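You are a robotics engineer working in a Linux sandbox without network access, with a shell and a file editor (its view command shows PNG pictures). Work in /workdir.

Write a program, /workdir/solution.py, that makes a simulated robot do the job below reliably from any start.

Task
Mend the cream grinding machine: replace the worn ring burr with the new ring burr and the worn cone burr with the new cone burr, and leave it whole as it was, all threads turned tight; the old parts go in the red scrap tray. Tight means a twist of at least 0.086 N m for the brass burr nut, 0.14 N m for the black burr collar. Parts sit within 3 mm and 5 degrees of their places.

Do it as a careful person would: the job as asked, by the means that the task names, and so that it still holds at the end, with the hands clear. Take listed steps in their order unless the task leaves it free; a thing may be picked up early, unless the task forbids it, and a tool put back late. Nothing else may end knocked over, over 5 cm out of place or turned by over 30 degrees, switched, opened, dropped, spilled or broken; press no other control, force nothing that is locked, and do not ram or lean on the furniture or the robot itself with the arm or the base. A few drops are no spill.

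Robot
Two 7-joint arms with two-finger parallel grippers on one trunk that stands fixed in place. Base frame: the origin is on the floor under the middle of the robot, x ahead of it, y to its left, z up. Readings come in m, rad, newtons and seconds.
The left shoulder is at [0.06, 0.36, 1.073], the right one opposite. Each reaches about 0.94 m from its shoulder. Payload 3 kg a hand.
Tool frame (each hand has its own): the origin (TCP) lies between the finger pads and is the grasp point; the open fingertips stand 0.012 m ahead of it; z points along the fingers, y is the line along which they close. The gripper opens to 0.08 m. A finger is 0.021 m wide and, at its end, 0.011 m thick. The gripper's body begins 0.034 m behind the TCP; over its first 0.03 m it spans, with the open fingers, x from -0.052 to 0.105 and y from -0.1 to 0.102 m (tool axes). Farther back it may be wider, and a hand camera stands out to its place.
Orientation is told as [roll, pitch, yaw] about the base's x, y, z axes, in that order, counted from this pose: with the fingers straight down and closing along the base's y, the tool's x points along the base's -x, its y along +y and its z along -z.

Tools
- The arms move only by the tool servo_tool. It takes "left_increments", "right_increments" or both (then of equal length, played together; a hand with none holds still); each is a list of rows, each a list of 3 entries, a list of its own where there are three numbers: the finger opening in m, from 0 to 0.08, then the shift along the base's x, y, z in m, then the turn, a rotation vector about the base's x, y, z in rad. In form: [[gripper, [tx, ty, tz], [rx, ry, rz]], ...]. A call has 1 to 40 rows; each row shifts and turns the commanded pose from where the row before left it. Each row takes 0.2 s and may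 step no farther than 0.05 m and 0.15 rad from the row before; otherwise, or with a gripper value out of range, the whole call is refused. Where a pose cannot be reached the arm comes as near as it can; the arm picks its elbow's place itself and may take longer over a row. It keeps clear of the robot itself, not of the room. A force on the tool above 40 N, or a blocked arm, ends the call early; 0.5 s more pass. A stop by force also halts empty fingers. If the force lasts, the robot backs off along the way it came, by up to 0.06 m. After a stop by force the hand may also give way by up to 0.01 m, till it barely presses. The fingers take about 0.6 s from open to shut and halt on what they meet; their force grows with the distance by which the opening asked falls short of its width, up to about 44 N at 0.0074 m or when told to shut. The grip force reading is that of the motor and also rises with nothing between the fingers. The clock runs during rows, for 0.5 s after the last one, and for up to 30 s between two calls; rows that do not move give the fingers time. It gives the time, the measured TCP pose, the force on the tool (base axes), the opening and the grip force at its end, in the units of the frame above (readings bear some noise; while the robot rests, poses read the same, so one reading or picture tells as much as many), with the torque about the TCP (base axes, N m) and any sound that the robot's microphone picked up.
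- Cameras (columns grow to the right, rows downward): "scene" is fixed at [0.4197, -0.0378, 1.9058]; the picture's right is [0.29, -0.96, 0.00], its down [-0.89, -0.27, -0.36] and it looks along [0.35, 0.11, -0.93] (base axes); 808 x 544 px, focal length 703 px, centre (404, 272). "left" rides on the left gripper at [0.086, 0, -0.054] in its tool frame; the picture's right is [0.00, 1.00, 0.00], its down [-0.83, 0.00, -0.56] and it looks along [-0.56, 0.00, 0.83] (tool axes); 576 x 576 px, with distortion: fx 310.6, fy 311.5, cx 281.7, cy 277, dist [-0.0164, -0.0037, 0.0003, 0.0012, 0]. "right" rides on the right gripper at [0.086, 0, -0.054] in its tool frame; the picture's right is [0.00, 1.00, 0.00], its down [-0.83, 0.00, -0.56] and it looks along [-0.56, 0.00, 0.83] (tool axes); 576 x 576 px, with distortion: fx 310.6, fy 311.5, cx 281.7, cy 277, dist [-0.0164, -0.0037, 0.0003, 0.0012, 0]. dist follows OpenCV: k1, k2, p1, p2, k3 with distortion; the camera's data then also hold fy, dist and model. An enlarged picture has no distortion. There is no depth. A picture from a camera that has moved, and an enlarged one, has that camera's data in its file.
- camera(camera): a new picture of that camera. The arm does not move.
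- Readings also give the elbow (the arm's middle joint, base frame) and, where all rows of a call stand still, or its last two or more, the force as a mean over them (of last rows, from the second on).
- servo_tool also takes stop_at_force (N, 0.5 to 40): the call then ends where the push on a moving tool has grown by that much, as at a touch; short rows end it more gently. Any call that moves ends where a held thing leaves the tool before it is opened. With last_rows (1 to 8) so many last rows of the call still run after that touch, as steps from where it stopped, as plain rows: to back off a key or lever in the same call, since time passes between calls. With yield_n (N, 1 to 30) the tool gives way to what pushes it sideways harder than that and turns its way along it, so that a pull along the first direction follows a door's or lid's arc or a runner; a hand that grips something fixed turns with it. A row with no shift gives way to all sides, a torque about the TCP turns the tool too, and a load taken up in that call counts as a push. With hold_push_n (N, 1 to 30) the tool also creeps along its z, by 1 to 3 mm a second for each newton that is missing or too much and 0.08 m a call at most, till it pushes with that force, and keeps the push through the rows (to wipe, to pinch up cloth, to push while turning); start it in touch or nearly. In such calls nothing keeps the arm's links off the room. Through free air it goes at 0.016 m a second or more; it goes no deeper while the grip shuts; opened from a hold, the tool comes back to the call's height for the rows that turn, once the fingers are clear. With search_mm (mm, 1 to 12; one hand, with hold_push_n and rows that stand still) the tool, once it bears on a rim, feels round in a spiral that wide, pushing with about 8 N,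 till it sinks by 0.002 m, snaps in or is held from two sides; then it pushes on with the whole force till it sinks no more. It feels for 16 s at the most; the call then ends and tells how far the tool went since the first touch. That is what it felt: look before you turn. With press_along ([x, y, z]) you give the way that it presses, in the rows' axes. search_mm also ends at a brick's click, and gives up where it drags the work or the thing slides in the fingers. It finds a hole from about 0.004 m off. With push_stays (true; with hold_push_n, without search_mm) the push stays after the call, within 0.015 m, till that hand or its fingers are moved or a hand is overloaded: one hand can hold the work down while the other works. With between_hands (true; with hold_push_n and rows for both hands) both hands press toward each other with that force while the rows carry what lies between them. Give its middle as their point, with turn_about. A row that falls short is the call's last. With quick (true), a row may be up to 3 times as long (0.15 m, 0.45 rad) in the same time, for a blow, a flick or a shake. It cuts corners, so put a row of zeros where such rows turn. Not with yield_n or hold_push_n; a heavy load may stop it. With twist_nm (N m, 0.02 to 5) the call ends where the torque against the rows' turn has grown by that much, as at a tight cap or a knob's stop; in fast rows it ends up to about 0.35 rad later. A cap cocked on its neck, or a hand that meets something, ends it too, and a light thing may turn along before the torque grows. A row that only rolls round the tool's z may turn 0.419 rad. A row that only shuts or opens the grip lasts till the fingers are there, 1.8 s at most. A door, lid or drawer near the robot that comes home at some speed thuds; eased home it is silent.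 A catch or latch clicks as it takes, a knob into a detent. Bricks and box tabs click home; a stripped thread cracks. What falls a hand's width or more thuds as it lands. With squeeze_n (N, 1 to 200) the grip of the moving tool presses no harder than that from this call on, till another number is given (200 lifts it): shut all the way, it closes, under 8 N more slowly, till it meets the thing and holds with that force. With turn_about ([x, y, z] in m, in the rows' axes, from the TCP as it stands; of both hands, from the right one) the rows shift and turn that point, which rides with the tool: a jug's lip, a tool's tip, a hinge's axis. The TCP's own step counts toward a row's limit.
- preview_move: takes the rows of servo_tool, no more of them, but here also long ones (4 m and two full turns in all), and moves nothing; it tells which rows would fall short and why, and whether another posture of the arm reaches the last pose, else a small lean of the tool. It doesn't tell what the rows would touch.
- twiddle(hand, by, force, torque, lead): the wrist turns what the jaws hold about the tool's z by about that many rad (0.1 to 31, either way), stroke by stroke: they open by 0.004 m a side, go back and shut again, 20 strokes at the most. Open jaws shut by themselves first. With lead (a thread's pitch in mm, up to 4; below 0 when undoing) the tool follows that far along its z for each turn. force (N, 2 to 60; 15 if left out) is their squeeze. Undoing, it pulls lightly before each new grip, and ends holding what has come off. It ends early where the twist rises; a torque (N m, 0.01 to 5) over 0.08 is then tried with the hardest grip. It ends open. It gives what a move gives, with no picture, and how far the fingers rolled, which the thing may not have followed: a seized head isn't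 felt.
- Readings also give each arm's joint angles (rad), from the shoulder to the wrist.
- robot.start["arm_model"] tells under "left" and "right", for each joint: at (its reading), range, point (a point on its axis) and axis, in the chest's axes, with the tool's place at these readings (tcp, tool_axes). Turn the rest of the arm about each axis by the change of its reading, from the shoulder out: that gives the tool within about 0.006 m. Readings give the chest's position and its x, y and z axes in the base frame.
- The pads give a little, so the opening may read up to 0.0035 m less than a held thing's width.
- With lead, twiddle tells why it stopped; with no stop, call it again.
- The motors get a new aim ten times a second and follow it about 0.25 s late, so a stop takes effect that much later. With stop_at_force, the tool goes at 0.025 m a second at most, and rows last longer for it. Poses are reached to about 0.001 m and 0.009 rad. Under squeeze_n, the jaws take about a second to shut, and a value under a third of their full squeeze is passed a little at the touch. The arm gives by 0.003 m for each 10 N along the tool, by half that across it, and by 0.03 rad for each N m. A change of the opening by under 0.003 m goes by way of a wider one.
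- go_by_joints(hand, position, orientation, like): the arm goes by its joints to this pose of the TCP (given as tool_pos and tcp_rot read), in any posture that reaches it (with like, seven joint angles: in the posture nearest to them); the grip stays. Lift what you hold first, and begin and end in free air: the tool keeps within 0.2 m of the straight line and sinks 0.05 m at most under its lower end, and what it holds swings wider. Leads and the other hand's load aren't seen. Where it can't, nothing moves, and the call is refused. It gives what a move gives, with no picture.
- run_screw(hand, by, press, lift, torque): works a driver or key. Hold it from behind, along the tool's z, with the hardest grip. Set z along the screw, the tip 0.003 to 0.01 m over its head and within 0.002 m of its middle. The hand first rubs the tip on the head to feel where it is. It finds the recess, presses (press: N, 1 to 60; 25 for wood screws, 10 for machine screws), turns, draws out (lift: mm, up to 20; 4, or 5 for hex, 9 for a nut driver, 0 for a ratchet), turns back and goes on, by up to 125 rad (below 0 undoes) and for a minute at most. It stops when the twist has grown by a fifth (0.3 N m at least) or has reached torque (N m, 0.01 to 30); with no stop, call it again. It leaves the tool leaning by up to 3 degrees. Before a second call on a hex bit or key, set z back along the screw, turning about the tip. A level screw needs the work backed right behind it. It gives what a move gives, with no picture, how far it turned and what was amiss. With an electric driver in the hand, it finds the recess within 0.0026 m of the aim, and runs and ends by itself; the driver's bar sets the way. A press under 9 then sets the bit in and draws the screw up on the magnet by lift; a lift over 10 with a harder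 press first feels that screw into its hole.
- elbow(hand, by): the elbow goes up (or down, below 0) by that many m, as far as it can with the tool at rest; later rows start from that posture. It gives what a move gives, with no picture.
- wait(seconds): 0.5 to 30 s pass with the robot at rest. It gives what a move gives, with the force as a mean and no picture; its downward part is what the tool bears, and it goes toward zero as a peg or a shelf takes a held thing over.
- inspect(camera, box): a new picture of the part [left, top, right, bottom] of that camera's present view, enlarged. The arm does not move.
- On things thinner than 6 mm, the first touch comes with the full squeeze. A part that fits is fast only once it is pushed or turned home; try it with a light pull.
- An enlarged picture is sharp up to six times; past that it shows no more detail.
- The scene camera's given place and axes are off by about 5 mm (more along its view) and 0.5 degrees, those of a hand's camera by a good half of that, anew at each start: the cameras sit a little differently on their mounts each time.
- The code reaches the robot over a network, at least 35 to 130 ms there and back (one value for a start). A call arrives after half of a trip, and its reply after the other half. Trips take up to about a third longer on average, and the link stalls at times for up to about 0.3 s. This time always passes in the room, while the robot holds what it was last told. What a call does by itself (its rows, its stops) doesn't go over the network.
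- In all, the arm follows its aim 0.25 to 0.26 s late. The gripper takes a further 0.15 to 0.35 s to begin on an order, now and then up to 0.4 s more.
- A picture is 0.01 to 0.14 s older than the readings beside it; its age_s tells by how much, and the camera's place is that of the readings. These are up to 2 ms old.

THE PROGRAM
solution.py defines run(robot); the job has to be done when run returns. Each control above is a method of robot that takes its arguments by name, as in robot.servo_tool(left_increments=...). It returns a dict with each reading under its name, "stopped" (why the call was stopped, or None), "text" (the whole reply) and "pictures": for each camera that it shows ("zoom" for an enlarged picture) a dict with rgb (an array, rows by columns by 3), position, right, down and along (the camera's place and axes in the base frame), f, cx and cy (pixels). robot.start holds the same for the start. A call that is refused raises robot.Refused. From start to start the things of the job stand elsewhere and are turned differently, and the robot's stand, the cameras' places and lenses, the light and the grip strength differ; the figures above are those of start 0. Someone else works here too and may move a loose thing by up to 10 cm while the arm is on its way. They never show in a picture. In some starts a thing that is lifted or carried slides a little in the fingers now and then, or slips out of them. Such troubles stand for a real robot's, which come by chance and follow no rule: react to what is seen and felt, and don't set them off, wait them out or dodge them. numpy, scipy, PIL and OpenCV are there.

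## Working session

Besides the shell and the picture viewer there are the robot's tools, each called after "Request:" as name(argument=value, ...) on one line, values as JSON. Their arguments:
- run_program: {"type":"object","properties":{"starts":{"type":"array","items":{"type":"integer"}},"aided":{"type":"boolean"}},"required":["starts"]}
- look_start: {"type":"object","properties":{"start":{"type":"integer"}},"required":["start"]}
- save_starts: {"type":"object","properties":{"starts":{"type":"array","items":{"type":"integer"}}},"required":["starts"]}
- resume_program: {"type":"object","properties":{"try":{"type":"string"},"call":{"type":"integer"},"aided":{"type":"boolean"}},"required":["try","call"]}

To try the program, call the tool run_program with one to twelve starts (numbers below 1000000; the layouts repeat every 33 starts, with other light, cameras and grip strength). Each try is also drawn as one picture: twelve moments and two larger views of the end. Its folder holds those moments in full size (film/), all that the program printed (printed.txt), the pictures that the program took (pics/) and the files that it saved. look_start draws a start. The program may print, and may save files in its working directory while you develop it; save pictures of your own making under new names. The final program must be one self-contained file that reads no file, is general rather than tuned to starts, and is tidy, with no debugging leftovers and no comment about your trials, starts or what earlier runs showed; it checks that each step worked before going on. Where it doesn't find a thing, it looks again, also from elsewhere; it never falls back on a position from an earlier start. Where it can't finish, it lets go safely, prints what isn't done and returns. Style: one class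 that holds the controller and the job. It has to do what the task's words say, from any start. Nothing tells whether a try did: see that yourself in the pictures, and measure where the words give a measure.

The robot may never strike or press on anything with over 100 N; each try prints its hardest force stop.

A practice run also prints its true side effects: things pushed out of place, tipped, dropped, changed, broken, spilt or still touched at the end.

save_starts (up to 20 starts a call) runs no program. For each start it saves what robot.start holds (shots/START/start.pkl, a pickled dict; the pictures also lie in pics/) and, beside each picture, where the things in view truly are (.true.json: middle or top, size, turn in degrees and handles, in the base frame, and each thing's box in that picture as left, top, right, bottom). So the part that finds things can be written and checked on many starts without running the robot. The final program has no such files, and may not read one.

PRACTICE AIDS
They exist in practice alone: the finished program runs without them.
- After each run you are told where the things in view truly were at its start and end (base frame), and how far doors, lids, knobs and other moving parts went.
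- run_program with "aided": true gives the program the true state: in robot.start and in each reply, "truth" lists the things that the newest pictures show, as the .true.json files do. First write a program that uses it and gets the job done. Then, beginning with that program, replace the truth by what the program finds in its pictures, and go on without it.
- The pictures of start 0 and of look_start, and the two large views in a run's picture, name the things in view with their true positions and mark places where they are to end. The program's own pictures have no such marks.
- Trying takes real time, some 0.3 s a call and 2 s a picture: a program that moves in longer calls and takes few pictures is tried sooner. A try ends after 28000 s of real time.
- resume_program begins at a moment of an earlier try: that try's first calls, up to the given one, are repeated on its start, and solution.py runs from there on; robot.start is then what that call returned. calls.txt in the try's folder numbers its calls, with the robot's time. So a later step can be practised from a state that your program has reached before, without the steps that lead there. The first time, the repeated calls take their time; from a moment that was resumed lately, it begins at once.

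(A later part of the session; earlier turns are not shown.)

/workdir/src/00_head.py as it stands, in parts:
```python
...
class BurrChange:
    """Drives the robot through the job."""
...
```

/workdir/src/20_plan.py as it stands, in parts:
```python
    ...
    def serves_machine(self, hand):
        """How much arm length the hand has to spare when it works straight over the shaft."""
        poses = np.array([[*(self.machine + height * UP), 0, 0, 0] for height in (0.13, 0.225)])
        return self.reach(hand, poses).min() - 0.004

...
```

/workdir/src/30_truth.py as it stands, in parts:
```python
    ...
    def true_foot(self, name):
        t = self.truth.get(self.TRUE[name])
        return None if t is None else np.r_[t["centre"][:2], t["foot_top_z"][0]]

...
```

```bash
cd /workdir && ls && wc -l src/* && cat src/00_head.py src/10_motion.py
```

```text
e1.py
e2.py
e3.py
e4.py
e5.py
e6.py
e7.py
e8.py
mont.py
pics
plantest.py
pr.sh
runs
shots
solution.py
src
start0
v
xlib.py
   90 src/00_head.py
   97 src/10_motion.py
  172 src/20_plan.py
  121 src/30_truth.py
  240 src/40_job.py
   51 src/90_dev.py
  771 total
"""Change the ring burr and the cone burr of the grinding machine.

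A tool pose is [x, y, z, roll, pitch, yaw] in the base frame, with the yaw not wrapped.
Every part is round, so its place is the middle of its foot and the direction of its axis.
"""
import itertools

import cv2
import numpy as np
from scipy.optimize import least_squares
from scipy.spatial.transform import Rotation

HANDS = ("left", "right")
UP = np.array([0.0, 0.0, 1.0])
TOOL_DOWN = np.diag([-1.0, 1.0, -1.0])
ROW_TIME = 0.2

# The robot, in m and rad.
ARM_LENGTH, WRIST_BACK, WRIST_SIDE = 0.7194, 0.207, 0.088
YAW_RANGE = {"left": (-3.45, 1.9), "right": (-1.9, 3.45)}  # from the line shoulder - hand
FINGER_TIP = 0.012
CAMERA_AT = np.array([0.086, 0.0, -0.054])
CAMERA_AXES = np.array([[0.0, 1.0, 0.0], [-0.828, 0.0, -0.561], [-0.561, 0.0, 0.828]])

# Parts, in m and N m. grip: height of the TCP over the foot; width: between the pads;
# seat: height of the foot over the machine's foot; clear: the same where it is just free of
# the machine; turns: length of the thread; tight: the twist asked for; twist: the one aimed at.
SHAPES = {
    "hopper": dict(radius=0.029, height=0.070, grip=0.043, width=0.058, seat=0.140, clear=0.157),
    "collar": dict(radius=0.030, height=0.038, grip=0.024, width=0.060, seat=0.114, clear=0.157,
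                   pitch=0.002, turns=2.0, tight=0.14, twist=0.22),
    "ring": dict(radius=0.023, height=0.024, grip=0.0235, width=0.046, seat=0.112, clear=0.157),
    "nut": dict(radius=0.0105, height=0.016, grip=0.0148, width=0.020, seat=0.139, clear=0.150,
                pitch=0.001, turns=6.0, tight=0.086, twist=0.14),
    "cone": dict(radius=0.016, height=0.024, grip=0.026, width=0.020, seat=0.115, clear=0.150),
}
OLD_BUILD = ("worn cone", "nut", "worn ring", "collar", "hopper")
NEW_BUILD = ("new cone", "nut", "new ring", "collar", "hopper")

# Boxes of the machine round its shaft: x from, to (the spout is at -x), half width, height.
MACHINE_BOXES = ((-0.056, 0.052, 0.056, 0.113), (-0.090, 0.053, 0.054, 0.014),
                 (-0.082, -0.05, 0.012, 0.104))
TRAY_HALF, TRAY_HEIGHT, TRAY_FLOOR = (0.05, 0.07), 0.026, 0.004


def rotation(pose):
    return Rotation.from_euler("xyz", np.asarray(pose)[..., 3:])


def tool_axes(pose):
    """Matrices whose columns are the tool's x, y and z in the base frame."""
    return rotation(pose).as_matrix() @ TOOL_DOWN


def raised(pose, height):
    pose = np.array(pose, float)
    pose[..., 2] += height
    return pose


def flat_turn(angle):
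    return np.array([[np.cos(angle), -np.sin(angle)], [np.sin(angle), np.cos(angle)]])


def shape_of(name):
    return SHAPES[name.split()[-1]]


class BurrChange:
    """Drives the robot through the job."""

    def __init__(self, robot):
        self.robot = robot
        self.now = dict(robot.start)
        chest = np.array(self.now["chest position"])
        model = self.now["arm_model"]
        self.shoulder = {h: chest + model[h]["point"][0] for h in HANDS}
        self.aim = {h: self.measured(h) for h in HANDS}
        self.opening = {h: 0.08 for h in HANDS}
        self.held = {h: None for h in HANDS}
        self.rest = {h: np.r_[self.shoulder[h] + [0.42, 0.04 * side, 0.03], 0, 0, 0]
                     for h, side in zip(HANDS, (1, -1))}
        self.machine = None
        self.machine_yaw = 0.0
        self.tray = None
        self.tray_yaw = 0.0
        self.build = list(OLD_BUILD)
        self.loose = {}
        self.scrapped = []

    # ------------------------------------------------------------------ moving

    def azimuth(self, hand, place):
        offset = np.asarray(place)[..., :2] - self.shoulder[hand][:2]
        return np.arctan2(offset[..., 1], offset[..., 0])

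    def measured(self, hand):
        """The hand's pose as read, with the yaw unwrapped by the last joint."""
        pose = np.r_[self.now[hand + "_tool_pos"], self.now[hand + "_tcp_rot"]]
        last_joint = self.now[hand + "_joint angles"][6]
        rough = self.azimuth(hand, pose) + (last_joint if hand == "left" else -last_joint)
        pose[5] += 2 * np.pi * np.round((rough - pose[5]) / (2 * np.pi))
        return pose

    def servo(self, hand, poses, **options):
        """Play one row for each pose. Returns why the arm stopped short, or None."""
        for first in range(0, len(poses), 40):
            way = np.array([self.aim[hand], *poses[first:first + 40]])
            shifts = np.diff(np.round(way[:, :3], 4), axis=0)
            turns = (rotation(way[1:]) * rotation(way[:-1]).inv()).as_rotvec()
            rows = [[self.opening[hand], np.round(s, 4).tolist(), np.round(t, 5).tolist()]
                    for s, t in zip(shifts, turns)]
            reply = self.robot.servo_tool(**{hand + "_increments": rows}, **options)
            self.now.update(reply)
            stop = reply["stopped"] or ("out of reach" if "out of reach" in reply["text"] else None)
            if not stop:
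                self.aim[hand] = way[-1]
                continue
            here = self.measured(hand)
            line = way[-1] - way[0]
            if "row's line" in stop and np.any(line[:3]):
                here = way[0] + line * ((here - way[0])[:3] @ line[:3]) / (line[:3] @ line[:3])
            self.aim[hand] = here
            return stop
        return None

    def travel(self, hand, goals, speed=0.2, turn=0.14, settle=1, **options):
        """Go straight from goal to goal, then stand still for some rows."""
        poses, at = [], self.aim[hand]
        for goal in np.atleast_2d(goals):
            change = goal - at
            rows = max(np.linalg.norm(change[:3]) / (speed * ROW_TIME),
                       np.linalg.norm(change[3:]) / turn)
            rows = int(np.ceil(rows - 1e-6))
            poses += [at + change * (k + 1) / rows for k in range(rows)]
            at = goal
        return self.servo(hand, poses + [at] * settle, **options)

    def feel(self, hand, height, force=3.0, speed=0.012):
        """Go up or down by this height. True if the hand met something on the way."""
        goal = raised(self.aim[hand], height)
        return self.travel(hand, goal, speed, settle=0, stop_at_force=force) is not None

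    def home_in(self, hand, goal, tolerance=0.0005):
        """Steer the measured pose onto the goal in spite of the friction in the joints."""
        self.travel(hand, goal, speed=0.08, settle=2)
        for gain in (0.8, 0.6, 0.6, 0.5):
            error = goal - self.measured(hand)
            if np.linalg.norm(error[:2]) < tolerance and np.abs(error[2:5]).max() < 0.008 \
                    and abs(error[2]) < 0.001:
                break
            self.travel(hand, self.aim[hand] + gain * error)

    def set_fingers(self, hand, opening, **options):
        self.opening[hand] = float(np.clip(opening, 0.0, 0.08))
        self.servo(hand, [self.aim[hand]], **options)
        return self.now[hand + "_width"]

    def grip(self, hand, name, squeeze=30):
        """Shut the fingers. True if what they hold is as wide as the part."""
        self.set_fingers(hand, 0.0, squeeze_n=squeeze)
        for _ in range(3):
            if self.now[hand + "_grasp_force"] > 0.6 * min(squeeze, 30):
                break
            self.servo(hand, [self.aim[hand]] * 2)
        return self.holds(hand, name)

    def holds(self, hand, name):
        return abs(self.now[hand + "_width"] - shape_of(name)["width"]) < 0.004

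    def release(self, hand, gap=0.012):
        self.held[hand] = None
        self.set_fingers(hand, self.now[hand + "_width"] + gap)

    def force(self, hand):
        """The mean force on the resting tool."""
        self.servo(hand, [self.aim[hand]] * 3)
        return np.array(self.now[hand + "_mean force"])

    def twist(self, hand, readings=1):
        """The twist with which the work resists clockwise turning."""
        values = [self.now[hand + "_torque"][2]]
        for _ in range(readings - 1):
            self.servo(hand, [self.aim[hand]])
            values.append(self.now[hand + "_torque"][2])
        return float(np.mean(values))
```

```bash
cd /workdir && cat src/20_plan.py src/30_truth.py
```

```text
    # ------------------------------------------------------------------ room and reach

    def wrist(self, hand, poses):
        """Where the wrist is when it is turned towards the shoulder."""
        along = tool_axes(poses)[..., 2]
        flange = poses[..., :3] - WRIST_BACK * along
        inward = self.shoulder[hand] - flange
        inward -= along * np.sum(inward * along, -1, keepdims=True)
        return flange + WRIST_SIDE * inward / np.linalg.norm(inward, axis=-1, keepdims=True)

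    def reach(self, hand, poses):
        """How much arm length is to spare in each pose."""
        return ARM_LENGTH - np.linalg.norm(self.wrist(hand, poses) - self.shoulder[hand], axis=-1)

    @staticmethod
    def hand_points(opening):
        """Points on the fingers and on the rest of the hand, in the tool frame."""
        def shell(xs, ys, zs):
            grid = np.array(list(itertools.product(xs, ys, zs)))
            rim = np.isin(grid[:, 0], (xs[0], xs[-1])) | np.isin(grid[:, 1], (ys[0], ys[-1]))
            return grid[rim | (grid[:, 2] == zs[-1])]
        fingers = [(x, side * (opening / 2 + thick * part), z)
                   for z, thick in ((FINGER_TIP, 0.011), (-0.008, 0.017), (-0.022, 0.027))
                   for x in (-0.0105, 0.0, 0.0105) for side in (-1, 1) for part in (0, 1)]
        across = np.linspace(-0.102, 0.102, 11)
        body = [shell(np.linspace(-0.052, 0.04, 5), across, [-0.06, -0.034]),
                shell([-0.056, 0.0, 0.056], across[::2], [-0.15, -0.12, -0.09]),
                shell([0.06, 0.083, 0.106], [-0.025, 0.0, 0.025], [-0.1, -0.07, -0.034])]
        return np.array(fingers), np.vstack(body)

    def obstacles(self, without=()):
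        """Upright rounded boxes: middle, half sizes, yaw, rounding and top."""
        x, y, z = self.machine
        turn = flat_turn(self.machine_yaw)
        found = [((x, y) + turn @ ((a + b) / 2, 0), ((b - a) / 2, half), self.machine_yaw, 0, z + top)
                 for a, b, half, top in MACHINE_BOXES]
        found += [((x, y), (0, 0), 0, 0.028, z + 0.122), ((x, y), (0, 0), 0, 0.004, z + 0.149)]
        for name in self.build:
            if name not in without:
                shape = shape_of(name)
                found.append(((x, y), (0, 0), 0, shape["radius"], z + shape["seat"] + shape["height"]))
        for name, (foot, axis) in self.loose.items():
            if name not in without:
                shape = shape_of(name)
                for end in (foot, foot + axis * shape["height"]):
                    top = end[2] + shape["radius"] * np.hypot(*axis[:2])
                    found.append((end[:2], (0, 0), 0, shape["radius"], top))
        if self.tray is not None:
            for k, side in itertools.product((0, 1), (-1, 1)):
                half, offset = np.array(TRAY_HALF), np.zeros(2)
                offset[k], half[k] = side * (half[k] - 0.003), 0.003
                found.append((self.tray[:2] + flat_turn(self.tray_yaw) @ offset, half,
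                              self.tray_yaw, 0, self.tray[2] + TRAY_HEIGHT))
        found.append(((x + 0.72, y), (0.5, 2.0), 0, 0, z + 0.26))  # what stands behind the board
        return found

    @staticmethod
    def distance(points, obstacles):
        """Signed distance from each point to the nearest obstacle."""
        nearest = np.full(points.shape[:-1], np.inf)
        for middle, half, yaw, rounding, top in obstacles:
            outside = np.abs((points[..., :2] - middle) @ flat_turn(yaw)) - half
            flat = np.hypot(*np.moveaxis(np.maximum(outside, 0), -1, 0)) - rounding \
                + np.minimum(outside.max(-1), 0)
            above = points[..., 2] - top
            nearest = np.minimum(nearest, np.hypot(np.maximum(flat, 0), np.maximum(above, 0))
                                 + np.minimum(np.maximum(flat, above), 0))
        return nearest

    def room(self, hand, poses, opening, target=None, load=None):
        """The least gap between the arm (with its load) and the things round it, for each pose.

        The fingers may touch the target."""
        poses = np.atleast_2d(poses)
        axes = np.swapaxes(tool_axes(poses), 1, 2)
        fingers, body = (poses[:, None, :3] + points @ axes for points in self.hand_points(opening))
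        others = self.obstacles(without=(target, load))
        gaps = [self.distance(fingers, others).min(1), self.distance(body, others).min(1),
                body[..., 2].min(1) - self.machine[2]]
        wrist = self.wrist(hand, poses)[:, None]
        elbow = self.shoulder[hand] + (wrist - self.shoulder[hand]) * 0.4 + 0.04 * UP
        forearm = wrist + (elbow - wrist) * np.linspace(0, 0.6, 5)[:, None]
        gaps.append(self.distance(forearm, others).min(1) - 0.075)
        if load:
            shape = shape_of(load)
            angles = np.linspace(0, 2 * np.pi, 12, endpoint=False)
            rim = np.c_[np.cos(angles), np.sin(angles), 0 * angles] * shape["radius"]
            rim = np.vstack([rim, [0, 0, 0]]) - shape["grip"] * UP
            gaps.append(self.distance(poses[:, None, :3] + rim, others).min(1))
        return np.min(gaps, 0)

    def turns_of(self, hand, place, count=23):
        return self.azimuth(hand, place) + np.linspace(*YAW_RANGE[hand], count)

    def best_pose(self, hand, place, opening, pitches=(0.0,), target=None, load=None):
        """The handiest way to have the TCP at this place: (merit, pose), or None."""
        poses = np.array([[*place, 0.0, pitch, yaw]
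                          for pitch in pitches for yaw in self.turns_of(hand, place)])
        poses[:, 2] += 0.007 * np.abs(np.sin(poses[:, 4]))
        spare = np.minimum(self.reach(hand, poses), self.reach(hand, raised(poses, 0.06)))
        poses, spare = poses[spare > 0.004], spare[spare > 0.004]
        if not len(poses):
            return None
        room = self.room(hand, poses, opening, target, load)
        merit = np.minimum(room, 0.018) + 0.3 * np.minimum(spare, 0.015) \
            - 0.03 * np.abs(poses[:, 4]) - 0.004 * (poses[:, 4] != 0) \
            - 0.0006 * np.abs(poses[:, 5] - self.azimuth(hand, place))
        merit[room < 0.004] = -np.inf
        best = np.argmax(merit)
        return (merit[best], poses[best]) if np.isfinite(merit[best]) else None

    def serves_machine(self, hand):
        """How much arm length the hand has to spare when it works straight over the shaft."""
        poses = np.array([[*(self.machine + height * UP), 0, 0, 0] for height in (0.13, 0.225)])
        return self.reach(hand, poses).min() - 0.004

    def within_reach(self, hand, pose):
        """The pose, drawn towards the shoulder as far as needed."""
        pose = np.array(pose)
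        inward = self.shoulder[hand][:2] - pose[:2]
        while self.reach(hand, pose) < 0.003:
            pose[:2] += 0.002 * inward / np.linalg.norm(inward)
        return pose

    def go(self, hand, goal, target=None):
        """Rise as high as needed, cross over and sink to the goal. False if that was cut short."""
        other = HANDS[hand == "left"]
        if np.linalg.norm(self.aim[other][:3] - self.rest[other][:3]) > 0.02 \
                and goal is not self.rest[hand]:
            self.go(other, self.rest[other])
        start, load = self.aim[hand], self.held[hand]
        share = np.linspace(0, 1, 25)[:, None]
        opening = max(self.opening[hand], self.now[hand + "_width"])
        for level in np.arange(min(start[2], goal[2]), self.machine[2] + 0.36, 0.01):
            ends = np.array([start, goal])
            ends[:, 2] = np.maximum(ends[:, 2], level)
            ends = np.array([self.within_reach(hand, end) for end in ends])
            way = ends[0] + share * (ends[1] - ends[0])
            room = self.room(hand, way, opening, target, load)
            at_ends = self.room(hand, np.array([start, goal]), opening, target, load)
            progress = share[:, 0] * np.linalg.norm((ends[1] - ends[0]) * [1, 1, 0, 0.1, 0.1, 0.1])
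            needed = np.minimum(at_ends[0] + 0.3 * progress, at_ends[1] + 0.3 * progress[::-1])
            if np.all(room >= np.minimum(needed - 0.001, 0.018)):
                break
        stop = self.travel(hand, [*ends, goal], speed=0.15 if load else 0.22, settle=2)
        return stop is None and (load is None or self.holds(hand, load))

    def free_spot(self, hand, name, takers, pitch=0.0):
        """The pose in which to set a part down so that one of the takers can fetch it upright."""
        shape = shape_of(name)
        opening = shape["width"] + 0.02
        spots = self.bare_board(shape["radius"] + 0.012)
        gap = self.distance(raised(spots, 0.005), self.obstacles(without=(name,))[:-1])
        merit = np.minimum(gap - shape["radius"], 0.075) \
            - 0.1 * np.linalg.norm(spots - self.machine, axis=1)
        for other, (foot, _) in self.loose.items():
            if other != name and (other not in self.scrapped or name == "hopper"):
                wanted = 0.17 if "hopper" in (name, other) else 0.1
                merit -= 0.5 * np.maximum(wanted - np.linalg.norm(spots - foot, axis=1), 0)
        tcp = np.c_[raised(spots, shape["grip"]), np.zeros((len(spots), 3))]
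        merit[np.max([self.reach(h, tcp) for h in takers], 0) < 0.012] = -np.inf
        merit[self.reach(hand, tcp) < (0.012 if pitch == 0 else -0.03)] = -np.inf
        options = []
        for k in np.argsort(-merit)[:150]:
            if len(options) == 12 or not np.isfinite(merit[k]):
                break
            here = self.best_pose(hand, tcp[k, :3], opening, (pitch,), target=name)
            later = [self.best_pose(h, tcp[k, :3], opening, target=name) for h in takers]
            if here and any(later):
                options.append((merit[k] + 2 * here[0] + 2 * max(o[0] for o in later if o), here[1]))
        return max(options, key=lambda option: option[0])[1] if options else None

    # ------------------------------------------------------------------ seeing (aided stand-in)
    TRUE = {"hopper": "bean hopper", "collar": "black burr collar", "nut": "brass burr nut", "worn ring": "worn ring burr",
            "worn cone": "worn cone burr", "new ring": "new ring burr", "new cone": "new cone burr"}

    def true_foot(self, name):
        t = self.truth.get(self.TRUE[name])
        return None if t is None else np.r_[t["centre"][:2], t["foot_top_z"][0]]

    def eye(self, hand, pose):
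        axes = tool_axes(pose)
        return pose[:3] + axes @ CAMERA_AT, CAMERA_AXES @ axes.T

    def close_up(self, hand, middle, radius, tag=""):
        at, axes = self.eye(hand, self.measured(hand))
        v = axes @ (middle - at)
        u, w, k = 281.7 + 310.6 * v[0] / v[2], 277 + 310.6 * v[1] / v[2], max(310.6 * radius / v[2], 48)
        k = min(k, 280)
        u, w = np.clip([u, w], k, 576 - k)
        self.tag = tag
        return self.robot.inspect(camera=hand, box=[int(u - k), int(w - k), int(u + k), int(w + k)])["pictures"]["zoom"]

    def wide(self, hand, tag=""):
        self.tag = tag
        return self.robot.camera(camera=hand)["pictures"][hand]

    def view_pose(self, hand, point, distance, pitch, yaw, aside=0.0):
        pose = np.array([0, 0, 0, 0, pitch, yaw], float)
        at, axes = self.eye(hand, pose)
        pose[:3] = point - at - distance * (np.cos(aside) * axes[2] + np.sin(aside) * axes[0])
        return pose

    def calibration_views(self, hand, point, count=6):
        """Poses from which a look at the point tells most about the camera's mount."""
        poses = np.array([self.view_pose(hand, point, *view) for view in itertools.product(
            (0.17, 0.25), (-0.3, 0.0, 0.4), self.azimuth(hand, point) + np.linspace(-1.8, 1.8, 7), (-0.3, 0.0, 0.3))])
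        poses = poses[self.reach(hand, poses) > 0.01]
        poses = poses[self.room(hand, poses, 0.08) > 0.025]
        gains = []
        for pose in poses:
            at, axes = self.eye(hand, pose)
            seen = axes @ (point - at)
            slope = np.hstack([axes, np.eye(3), np.cross(np.eye(3), seen) * 2.0])
            weight = np.diag([1.0, 1.0, 0.15]) / seen[2]
            gains.append((weight @ slope).T @ (weight @ slope))
        known, chosen = np.eye(9) * 0.02, []
        for _ in range(count):
            k = int(np.argmin([np.trace(np.linalg.inv(known + gain)) for gain in gains]))
            known = known + gains[k]
            chosen.append(poses[k])
            gains[k] = 0 * gains[k]
        return sorted(chosen, key=lambda pose: pose[5])

    def survey(self):
        self.machine = self.true_foot("collar") - 0.114 * UP
        self.tray = np.array(self.truth["scrap"]["top"]) - TRAY_FLOOR * UP
        for hand, side in zip(HANDS, (1, -1)):
            pose = self.view_pose(hand, self.machine + [0.02, 0.17 * side, 0], 0.4, 0.3, 0.0)
            self.go(hand, self.within_reach(hand, pose))
            self.wide(hand, "survey")
            for pose in self.calibration_views(hand, self.machine + 0.18 * UP):
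                self.go(hand, pose)
                self.close_up(hand, self.machine + 0.17 * UP, 0.065, "calib")
        for name in ("new ring", "new cone"):
            self.loose[name] = (self.true_foot(name), UP)

    def bare_board(self, margin):
        xs = np.arange(-0.135 + margin + 0.01, 0.175 - margin, 0.015)
        ys = np.arange(-0.34 + margin, 0.34 - margin, 0.015)
        spots = self.machine + np.array([(x, y, 0) for x in xs for y in ys])
        return spots[np.any(np.abs(spots - self.tray)[:, :2] > np.array(TRAY_HALF) + margin, axis=1)]

    def look_at_machine(self, hand):
        name = self.build[-1] if self.build else None
        top = shape_of(name)["seat"] + shape_of(name)["height"] if name else 0.148
        pose = np.r_[self.machine + (max(top, 0.15) + 0.04) * UP, 0, 0, self.azimuth(hand, self.machine)]
        self.set_fingers(hand, 0.08)
        self.go(hand, self.within_reach(hand, pose))
        self.close_up(hand, self.machine + (0.165 if name == "hopper" else 0.132) * UP, 0.065 if name == "hopper" else 0.045, "machine " + str(name))
        return self.machine + shape_of(name)["seat"] * UP if name else None

    def look_at(self, hand, name):
        shape = shape_of(name)
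        foot, axis = self.loose[name]
        self.truth.pop(self.TRUE[name], None)
        self.close_up(hand, foot + axis * shape["height"] / 2, np.hypot(shape["radius"], shape["height"] / 2) + 0.012, "loose " + name)
        if self.true_foot(name) is None:
            return False
        self.loose[name] = (self.true_foot(name), UP)
        if self.truth[self.TRUE[name]]["tilt"] > 20:
            raise RuntimeError("toppled " + name)
        return True

    def look_in_hand(self, hand, name):
        shape = shape_of(name)
        self.close_up(hand, self.measured(hand)[:3] - (shape["grip"] - shape["height"] / 2) * UP, np.hypot(shape["radius"], shape["height"] / 2) + 0.012, "held " + name)
        self.close_up(hand, self.machine + 0.13 * UP, 0.045, "under " + name)

    def find(self, hand, name):
        if name in self.build:
            self.look_at_machine(hand)
            return
        if name not in self.loose or not self.look_at(hand, name):
            self.truth.pop(self.TRUE[name], None)
            self.set_fingers(hand, 0.08)
            for h, side in zip(HANDS, (1, -1)):
                pose = self.view_pose(h, self.machine + [0.02, 0.12 * side, 0], 0.4, 0.3, 0.0)
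                self.go(h, self.within_reach(h, pose))
                self.wide(h, "search " + name)
                if self.true_foot(name) is not None:
                    break
            else:
                raise RuntimeError("lost " + name)
            print("FOUND", self.truth[self.TRUE[name]])
            foot = self.true_foot(name)
            if np.linalg.norm(foot - self.machine - shape_of(name)["seat"] * UP) < 0.008:
                self.build.append(name)
                return
            self.loose[name] = (foot, UP)
        if np.all(np.abs(self.loose[name][0] - self.tray)[:2] < TRAY_HALF):
            self.scrapped.append(name)
```

```bash
cd /workdir && cat src/40_job.py src/90_dev.py plantest.py
```

```text
    # ------------------------------------------------------------------ threads

    def roll(self, hand, angle, pitch, rate=0.35, **options):
        """Turn about the shaft (anticlockwise above 0) and follow the thread."""
        goal = self.aim[hand] + [0, 0, pitch * angle / (2 * np.pi), 0, 0, angle]
        return self.travel(hand, goal, turn=rate, **options)

    def regrip(self, hand, name, yaw, squeeze=30):
        """Let go of a threaded part, turn the hand back and grip again."""
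        self.release(hand)
        self.roll(hand, yaw - self.aim[hand][5], 0.0, rate=0.41)
        return self.grip(hand, name, squeeze)

    def comes_free(self, hand):
        """Pull lightly. True if the part follows; otherwise the hand is back where it was."""
        before = self.aim[hand]
        if not self.feel(hand, 0.006, force=5.0, speed=0.008) and self.force(hand)[2] > -4.0:
            return True
        self.travel(hand, before, speed=0.02)
        return False

    def unscrew(self, hand, name):
        """Undo the gripped part. True once it is off its thread and still held."""
        shape = shape_of(name)
        low, high = self.turns_of(hand, self.machine, 2)
        self.roll(hand, 0.7, shape["pitch"], rate=0.1, settle=0)
        for _ in range(int(2 * shape["turns"]) + 3):
            self.roll(hand, high - self.aim[hand][5], shape["pitch"])
            if not self.holds(hand, name):
                return False
            if self.comes_free(hand):
                return True
            if not self.regrip(hand, name, low):
                return False
        return False

    def screw_down(self, hand, name):
        """Run the gripped part, which rests on its thread, down and tighten it."""
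        shape = shape_of(name)
        low, high = self.turns_of(hand, self.machine, 2)
        self.travel(hand, raised(self.aim[hand], -0.001), speed=0.005)
        for stroke in range(int(2 * shape["turns"]) + 3):
            stop = self.roll(hand, low - self.aim[hand][5], shape["pitch"], rate=0.3,
                             twist_nm=0.5 * shape["twist"])
            if stroke == 0 and self.comes_free(hand):
                return False
            if not self.regrip(hand, name, high, 200 if stop else 30):
                return False
            if stop and self.tighten(hand, name):
                return True
        return False

    def tighten(self, hand, name):
        """Turn on slowly till the twist is there. True if it was measured to be enough."""
        shape = shape_of(name)
        self.roll(hand, -1.0, shape["pitch"], rate=0.04, twist_nm=shape["twist"])
        best = self.twist(hand, 4)
        for _ in range(12):
            if best > 0.85 * shape["twist"]:
                break
            self.roll(hand, -0.04, shape["pitch"])
            if self.twist(hand) > shape["tight"]:
                best = max(best, self.twist(hand, 4))
        print(f"{name}: twist {best:.3f} N m")
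        return best > 1.1 * shape["tight"]

    # ------------------------------------------------------------------ handling the parts

    def lift_off(self, hand, name):
        """Take the topmost part off the machine. True if it hangs in the hand above it."""
        shape = shape_of(name)
        yaw = self.turns_of(hand, self.machine, 2)[0] if "pitch" in shape \
            else self.azimuth(hand, self.machine)
        foot = self.look_at_machine(hand)
        pose = np.r_[foot + shape["grip"] * UP, 0, 0, yaw]
        self.set_fingers(hand, shape["width"] + 0.02)
        above = shape["height"] - shape["grip"] + FINGER_TIP + 0.01
        self.go(hand, raised(pose, max(above, 0.035)))
        self.home_in(hand, raised(pose, above), 0.001)
        if self.feel(hand, 0.002 - above, force=5.0, speed=0.025):
            self.feel(hand, above)
            return False
        self.home_in(hand, pose)
        gripped = self.grip(hand, name, 200 if "pitch" in shape else 30)
        if gripped and "pitch" in shape:
            gripped = self.unscrew(hand, name)
        top = self.machine[2] + shape["clear"] + shape["grip"] + 0.012
        if not gripped or self.feel(hand, top - self.aim[hand][2], force=12.0, speed=0.025):
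            self.release(hand)
            self.feel(hand, top - self.aim[hand][2], force=12.0, speed=0.025)
            return False
        self.held[hand] = name
        self.build.remove(name)
        return self.holds(hand, name)

    def pick_pose(self, hand, name):
        foot, _ = self.loose[name]
        shape = shape_of(name)
        place = foot + shape["grip"] * UP
        for pitches in ((0.0,), (0.0, -0.1, 0.1, -0.2, 0.2, -0.3, 0.3, 0.4, 0.5)):
            option = self.best_pose(hand, place, shape["width"] + 0.02, pitches, target=name)
            if option and option[0] > 0.009:
                break
        return option

    def pick(self, hand, name):
        """Pick a loose part up. True if it hangs in the hand."""
        shape = shape_of(name)
        self.set_fingers(hand, max(shape["width"] + 0.02, 0.05))
        for _ in range(3):
            option = self.pick_pose(hand, name)
            if option is None:
                return False
            self.go(hand, raised(option[1], 0.06))
            before = self.loose[name][0]
            if not self.look_at(hand, name):
                return False
            if np.linalg.norm(self.loose[name][0] - before) < 0.008:
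                break
        else:
            return False
        pose = option[1] + np.r_[self.loose[name][0] - before, 0, 0, 0]
        above = shape["height"] - shape["grip"] + FINGER_TIP + 0.012
        self.opening[hand] = min(shape["width"] + 0.02, 0.08)
        self.home_in(hand, raised(pose, above), 0.001)
        blocked = self.feel(hand, 0.002 - above, force=4.0, speed=0.025)
        if not blocked:
            self.home_in(hand, pose, 0.0008)
        if blocked or not self.grip(hand, name):
            self.release(hand)
            self.travel(hand, raised(pose, 0.06), speed=0.1)
            return False
        self.held[hand] = name
        del self.loose[name]
        self.travel(hand, raised(self.aim[hand], 0.03), speed=0.06)
        return self.holds(hand, name)

    def set_down(self, hand, name, pose):
        """Lower the held part at this pose till it stands, and let go."""
        shape = shape_of(name)
        if not self.go(hand, raised(pose, 0.03)):
            return False
        touched = self.feel(hand, -0.05, speed=0.015)
        if not self.holds(hand, name):
            return False
        here = self.measured(hand)
        self.release(hand)
        self.loose[name] = (np.r_[here[:2], pose[2] - shape["grip"]], UP)
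        self.travel(hand, raised(self.aim[hand], 0.06), speed=0.1, settle=2)
        return touched

    def tray_pose(self, hand, name):
        """The pose in which to set a worn part into the tray, or None if out of reach."""
        shape = shape_of(name)
        options = []
        for x, y in itertools.product((-0.016, -0.008, 0.0), (-0.03, -0.02, 0.0, 0.02, 0.035)):
            foot = self.tray + np.r_[flat_turn(self.tray_yaw) @ (x, y), TRAY_FLOOR]
            option = self.best_pose(hand, foot + shape["grip"] * UP, shape["width"] + 0.014,
                                    (0.0, -0.1, 0.1, -0.2, 0.2), load=name)
            if option:
                options.append((option[0] + 0.1 * abs(y), option[1]))
        return max(options, key=lambda option: option[0])[1] if options else None

    def fit(self, hand, name):
        """Put the held part on the machine. True if it went home (and is tight)."""
        shape = shape_of(name)
        threaded = "pitch" in shape
        yaw = self.azimuth(hand, self.machine)
        pose = np.r_[self.machine + (shape["clear"] + shape["grip"]) * UP, 0, 0, yaw]
        if not self.go(hand, raised(pose, 0.018)):
            return False
        self.look_in_hand(hand, name)
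        if threaded:
            pose[5] = self.turns_of(hand, self.machine, 2)[1]
            self.roll(hand, pose[5] - self.aim[hand][5], 0.0, rate=0.25)
        start = shape["seat"] + (shape["pitch"] * shape["turns"] if threaded else 0.0)
        self.home_in(hand, raised(pose, 0.002), 0.0004)
        self.feel(hand, start - shape["clear"] - 0.007, force=4.0)
        if not self.holds(hand, name):
            return False
        short = self.measured(hand)[2] - shape["grip"] - self.machine[2] - start
        print(f"{name}: stopped {1000 * short:.1f} mm short")
        if short > 0.003 or (threaded and not self.screw_down(hand, name)):
            self.feel(hand, pose[2] + 0.015 - self.aim[hand][2], force=15.0, speed=0.025)
            return False
        self.release(hand)
        self.build.append(name)
        self.travel(hand, raised(self.aim[hand], 0.055), speed=0.08)
        return True

    def fitters(self):
        return [hand for hand in HANDS if self.serves_machine(hand) > 0]

    def bring(self, name, goal):
        """Get a part to the "bench", the "tray" or the "machine", whatever happens on the way."""
        for _ in range(10):
            where = "machine" if name in self.build else "tray" if name in self.scrapped else "bench"
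            if where == goal:
                return
            takers = ["right"] if goal == "tray" else self.fitters()
            if where == "machine":
                hand = self.fitters()[-1]
                got = self.lift_off(hand, name)
            else:
                options = {h: self.pick_pose(h, name) for h in HANDS}
                options = {h: o[0] + 0.01 * (h in takers and o[1][4] == 0) for h, o in options.items() if o}
                if not options:
                    raise RuntimeError(f"neither hand can get at the {name}")
                hand = max(options, key=options.get)
                got = self.pick(hand, name)
            if got:
                pitch = round(self.aim[hand][4], 1)
                pose = self.tray_pose(hand, name) if goal == "tray" and hand in takers else None
                if goal == "machine" and hand in takers and pitch == 0:
                    self.fit(hand, name)
                if self.held[hand] and self.holds(hand, name):
                    pose = self.free_spot(hand, name, takers, pitch) if pose is None else pose
                    if pose is None:
                        raise RuntimeError(f"there is no room to set the {name} down")
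                    self.set_down(hand, name, pose)
            if self.held[hand] and not self.holds(hand, name):
                print(f"the {name} slipped out of the {hand} hand")
                self.held[hand] = None
            self.find(hand, name)
        raise RuntimeError(f"the {name} did not get to the {goal}")

    def run(self):
        try:
            self.survey()
            for name in reversed(OLD_BUILD):
                self.bring(name, "tray" if name.startswith("worn") else "bench")
            for name in NEW_BUILD:
                self.bring(name, "machine")
            print("done")
        except RuntimeError as trouble:
            print("not finished:", trouble)
        for hand in HANDS:
            self.go(hand, self.rest[hand])


import json, sys, traceback


class Spy:
    """Development only: logs every call and keeps the truth."""
    def __init__(self, robot):
        self.r, self.start, self.Refused, self.job, self.n, self.pics = robot, robot.start, robot.Refused, None, 0, 0
        self.truth = {t["name"]: t for t in robot.start.get("truth") or []}
        self.index = []

    def __getattr__(self, method):
        def call(**k):
            r = getattr(self.r, method)(**k)
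            self.n += 1
            job = self.job
            for t in r.get("truth") or []:
                if r.get("pictures"):
                    self.truth[t["name"]] = t
            names = [f.name for f in traceback.extract_stack()[:-1] if f.name not in ("run", "<module>", "servo", "travel")]
            where = ">".join(names[names.index("bring") + 1:] if "bring" in names else names[-3:])
            if r.get("pictures"):
                for cam, p in r["pictures"].items():
                    h = k.get("camera")
                    tag = getattr(job, "tag", where)
                    meta = {a: (b.tolist() if hasattr(b, "tolist") else b) for a, b in p.items() if a != "rgb"}
                    rec = dict(k=self.pics, call=self.n, tag=tag, where=where, hand=h, kind=cam, meta=meta, truth=r.get("truth"),
                               pose=job.measured(h).tolist() if h != "scene" else None, width=job.now.get(str(h) + "_width"),
                               build=list(job.build), held=dict(job.held))
                    self.index.append(rec)
                    with open("index.jsonl", "a") as f:
                        f.write(json.dumps(rec) + "\n")
                    self.pics += 1
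                    short = [(t["name"], t["centre"], t.get("foot_top_z", [0])[0], t.get("tilt"), t.get("yaw")) for t in r.get("truth") or [] if "centre" in t and any(w in t["name"] and "service" not in t["name"] for w in tag.split()[-1:])]
                    print(f"  #{self.n} PIC {self.pics - 1} {h} {tag} {short}")
            elif method == "servo_tool":
                h = "left" if "left_increments" in k else "right"
                rows = k[h + "_increments"]
                goal = job.aim[h][:3] + np.sum([x[1] for x in rows], 0)
                opts = {a: b for a, b in k.items() if "increments" not in a}
                extra = [l for l in r["text"].split("\n") if not l.startswith(("time", "left_", "right_", "chest", "left joints", "right joints", "stops so far"))]
                err = np.round((np.array(r[h + "_tool_pos"]) - goal) * 1000, 1).tolist()
                print(f"  #{self.n} {r['time']} {where} {h[0]} n{len(rows)} p{r[h + '_tool_pos']} e{err} r{r[h + '_tcp_rot']} F{r.get(h + '_mean force') or r[h + '_ft_force']} T{r[h + '_torque'][2]} w{r[h + '_width']} g{r[h + '_grasp_force']} {opts or ''} {' | '.join(e[:110] for e in extra)}")
            return r
        return call


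def run(robot):
    spy = Spy(robot)
    job = BurrChange(spy)
    spy.job, job.truth = job, spy.truth
    job.run()
import pickle, json, time, numpy as np, solution as S
np.set_printoptions(precision=3,suppress=True,linewidth=200)
class R: Refused=Exception
for i in range(33):
    r=R(); r.start=pickle.load(open(f'shots/{i}/start.pkl','rb'))
    T={}
    for c in ['scene','left','right']:
        for t in json.load(open(f'shots/{i}/pics/000_{c}.true.json'))['things']: T[t['name']]=t
    j=S.BurrChange(r); j.truth=T
    j.machine=j.true_foot('collar')-0.114*S.UP; j.tray=np.array(T['scrap']['top'])-0.004*S.UP
    for n in('new ring','new cone'): j.loose[n]=(j.true_foot(n),S.UP)
    t0=time.time(); out=[]
    f=j.fitters(); h=f[-1]
    for n in reversed(S.OLD_BUILD):
        j.build.remove(n)
        if n.startswith('worn'):
            if h!='right':
                p=j.free_spot(h,n,['right']); out.append(('stage',(p-np.r_[j.machine,0,0,0])[[0,1,5]].round(2).tolist()))
            p=j.tray_pose('right',n); j.scrapped.append(n)
        else: p=j.free_spot(h,n,f)
        if p is None: out.append((n,None)); continue
        j.loose[n]=(p[:3]-S.shape_of(n)['grip']*S.UP,S.UP); out.append((n,(p-np.r_[j.machine,0,0,0])[[0,1,4,5]].round(2).tolist()))
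    o2=[]
    for n in S.NEW_BUILD:
        o={hh[0]:j.pick_pose(hh,n) for hh in S.HANDS}
        o2.append((n,{k:(round(float(v[0]),3),float(v[1][4])) for k,v in o.items() if v}))
        j.loose.pop(n); j.build.append(n)
    print(i,j.machine[:2],f,f'{time.time()-t0:.1f}s',out if i<4 or any(o[1] is None for o in out) else '','\n     ',o2)
```

```bash
cd /workdir && cat > dbg1.py <<'E'
import pickle, json, time, numpy as np, solution as S
np.set_printoptions(precision=3,suppress=True,linewidth=200)
class R: Refused=Exception
rows=[]
for i in range(33):
    r=R(); r.start=pickle.load(open(f'shots/{i}/start.pkl','rb'))
    T={}
    for c in ['scene','left','right']:
        for t in json.load(open(f'shots/{i}/pics/000_{c}.true.json'))['things']: T[t['name']]=t
    j=S.BurrChange(r); j.truth=T
    j.machine=j.true_foot('collar')-0.114*S.UP; j.tray=np.array(T['scrap']['top'])-0.004*S.UP
    print(i,j.machine, j.shoulder['left'], j.shoulder['right'], [round(j.serves_machine(h),3) for h in S.HANDS], j.true_foot('new ring')-j.machine, j.true_foot('new cone')-j.machine)
E
python3 dbg1.py
```

```text
0 [0.763 0.06  0.752] [0.06  0.36  1.073] [ 0.06  -0.36   1.073] [np.float64(0.03), np.float64(-0.024)] [0.06  0.225 0.   ] [-0.108  0.133  0.   ]
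1 [0.713 0.01  0.752] [0.06  0.36  1.073] [ 0.06  -0.36   1.073] [np.float64(0.053), np.float64(0.043)] [0.014 0.141 0.   ] [-0.145  0.118 -0.015]
2 [0.763 0.06  0.752] [0.06  0.36  1.073] [ 0.06  -0.36   1.073] [np.float64(0.03), np.float64(-0.024)] [-0.007  0.096  0.   ] [-0.114  0.206  0.   ]
3 [ 0.763 -0.04   0.752] [0.06  0.36  1.073] [ 0.06  -0.36   1.073] [np.float64(-0.014), np.float64(0.022)] [-0.071  0.244  0.   ] [-0.013  0.144  0.   ]
4 [ 0.763 -0.04   0.752] [0.06  0.36  1.073] [ 0.06  -0.36   1.073] [np.float64(-0.014), np.float64(0.022)] [0.062 0.204 0.   ] [-0.019  0.251  0.   ]
5 [ 0.713 -0.09   0.752] [0.06  0.36  1.073] [ 0.06  -0.36   1.073] [np.float64(0.002), np.float64(0.087)] [0.1   0.203 0.   ] [0.046 0.111 0.   ]
6 [ 0.763 -0.04   0.752] [0.06  0.36  1.073] [ 0.06  -0.36   1.073] [np.float64(-0.014), np.float64(0.022)] [-0.031  0.253  0.   ] [0.07  0.107 0.   ]
7 [0.713 0.01  0.752] [0.06  0.36  1.073] [ 0.06  -0.36   1.073] [np.float64(0.053), np.float64(0.044)] [0.123 0.162 0.   ] [-0.013  0.247  0.   ]
8 [0.713 0.01  0.752] [0.06  0.36  1.073] [ 0.06  -0.36   1.073] [np.float64(0.053), np.float64(0.044)] [-0.051  0.201  0.   ] [-0.107  0.147  0.   ]
9 [ 0.763 -0.04   0.752] [0.06  0.36  1.073] [ 0.06  -0.36   1.073] [np.float64(-0.014), np.float64(0.022)] [-0.026  0.196  0.   ] [-0.091  0.169  0.   ]
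10 [ 0.713 -0.04   0.752] [0.06  0.36  1.073] [ 0.06  -0.36   1.073] [np.float64(0.028), np.float64(0.066)] [0.072 0.257 0.   ] [0.052 0.19  0.   ]
11 [ 0.713 -0.09   0.752] [0.06  0.36  1.073] [ 0.06  -0.36   1.073] [np.float64(0.002), np.float64(0.087)] [-0.025  0.239  0.   ] [-0.117  0.165  0.   ]
12 [0.713 0.06  0.752] [0.06  0.36  1.073] [ 0.06  -0.36   1.073] [np.float64(0.075), np.float64(0.018)] [-0.145  0.179 -0.016] [-0.045  0.185  0.   ]
13 [ 0.763 -0.04   0.752] [0.06  0.36  1.073] [ 0.06  -0.36   1.073] [np.float64(-0.014), np.float64(0.022)] [-0.011  0.235  0.   ] [-0.132  0.087  0.   ]
14 [0.713 0.01  0.752] [0.06  0.36  1.073] [ 0.06  -0.36   1.073] [np.float64(0.053), np.float64(0.043)] [0.131 0.121 0.   ] [-0.084  0.167  0.   ]
15 [0.713 0.01  0.752] [0.06  0.36  1.073] [ 0.06  -0.36   1.073] [np.float64(0.053), np.float64(0.044)] [-0.066  0.155  0.   ] [-0.025 -0.09   0.   ]
16 [0.713 0.01  0.752] [0.06  0.36  1.073] [ 0.06  -0.36   1.073] [np.float64(0.053), np.float64(0.043)] [-0.018  0.236  0.   ] [-0.103  0.097  0.   ]
17 [0.713 0.01  0.752] [0.06  0.36  1.073] [ 0.06  -0.36   1.073] [np.float64(0.053), np.float64(0.044)] [0.118 0.104 0.   ] [-0.102  0.192  0.   ]
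18 [0.763 0.01  0.752] [0.06  0.36  1.073] [ 0.06  -0.36   1.073] [np.float64(0.009), np.float64(0.0)] [-0.042  0.143  0.   ] [-0.003  0.247  0.   ]
19 [0.763 0.06  0.752] [0.06  0.36  1.073] [ 0.06  -0.36   1.073] [np.float64(0.03), np.float64(-0.024)] [-0.034  0.24   0.   ] [-0.084  0.13   0.   ]
20 [ 0.713 -0.04   0.752] [0.06  0.36  1.073] [ 0.06  -0.36   1.073] [np.float64(0.028), np.float64(0.067)] [0.02  0.147 0.   ] [0.118 0.157 0.   ]
21 [0.713 0.01  0.752] [0.06  0.36  1.073] [ 0.06  -0.36   1.073] [np.float64(0.053), np.float64(0.044)] [ 0.106 -0.002  0.   ] [-0.126  0.05   0.   ]
22 [0.713 0.01  0.752] [0.06  0.36  1.073] [ 0.06  -0.36   1.073] [np.float64(0.053), np.float64(0.044)] [-0.02   0.256  0.   ] [0.135 0.195 0.   ]
23 [0.763 0.01  0.752] [0.06  0.36  1.073] [ 0.06  -0.36   1.073] [np.float64(0.009), np.float64(0.0)] [0.028 0.117 0.   ] [0.027 0.223 0.   ]
24 [0.763 0.01  0.752] [0.06  0.36  1.073] [ 0.06  -0.36   1.073] [np.float64(0.009), np.float64(0.0)] [-0.09   0.158  0.   ] [0.032 0.225 0.   ]
25 [0.713 0.06  0.752] [0.06  0.36  1.073] [ 0.06  -0.36   1.073] [np.float64(0.075), np.float64(0.018)] [0.094 0.113 0.   ] [-0.105  0.162  0.   ]
26 [0.713 0.01  0.752] [0.06  0.36  1.073] [ 0.06  -0.36   1.073] [np.float64(0.053), np.float64(0.044)] [0.032 0.117 0.   ] [0.076 0.229 0.   ]
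27 [0.713 0.01  0.752] [0.06  0.36  1.073] [ 0.06  -0.36   1.073] [np.float64(0.053), np.float64(0.044)] [-0.077  0.244  0.   ] [-0.048  0.104  0.   ]
28 [0.713 0.01  0.752] [0.06  0.36  1.073] [ 0.06  -0.36   1.073] [np.float64(0.053), np.float64(0.043)] [0.055 0.114 0.   ] [-0.121  0.11   0.   ]
29 [0.713 0.01  0.752] [0.06  0.36  1.073] [ 0.06  -0.36   1.073] [np.float64(0.053), np.float64(0.044)] [0.021 0.234 0.   ] [-0.11   0.127  0.   ]
30 [ 0.763 -0.04   0.752] [0.06  0.36  1.073] [ 0.06  -0.36   1.073] [np.float64(-0.014), np.float64(0.022)] [0.077 0.146 0.   ] [0.036 0.265 0.   ]
31 [0.713 0.06  0.752] [0.06  0.36  1.073] [ 0.06  -0.36   1.073] [np.float64(0.075), np.float64(0.018)] [0.02  0.244 0.   ] [-0.057  0.192  0.   ]
32 [ 0.763 -0.04   0.752] [0.06  0.36  1.073] [ 0.06  -0.36   1.073] [np.float64(-0.014), np.float64(0.022)] [0.036 0.217 0.   ] [0.043 0.101 0.   ]
```

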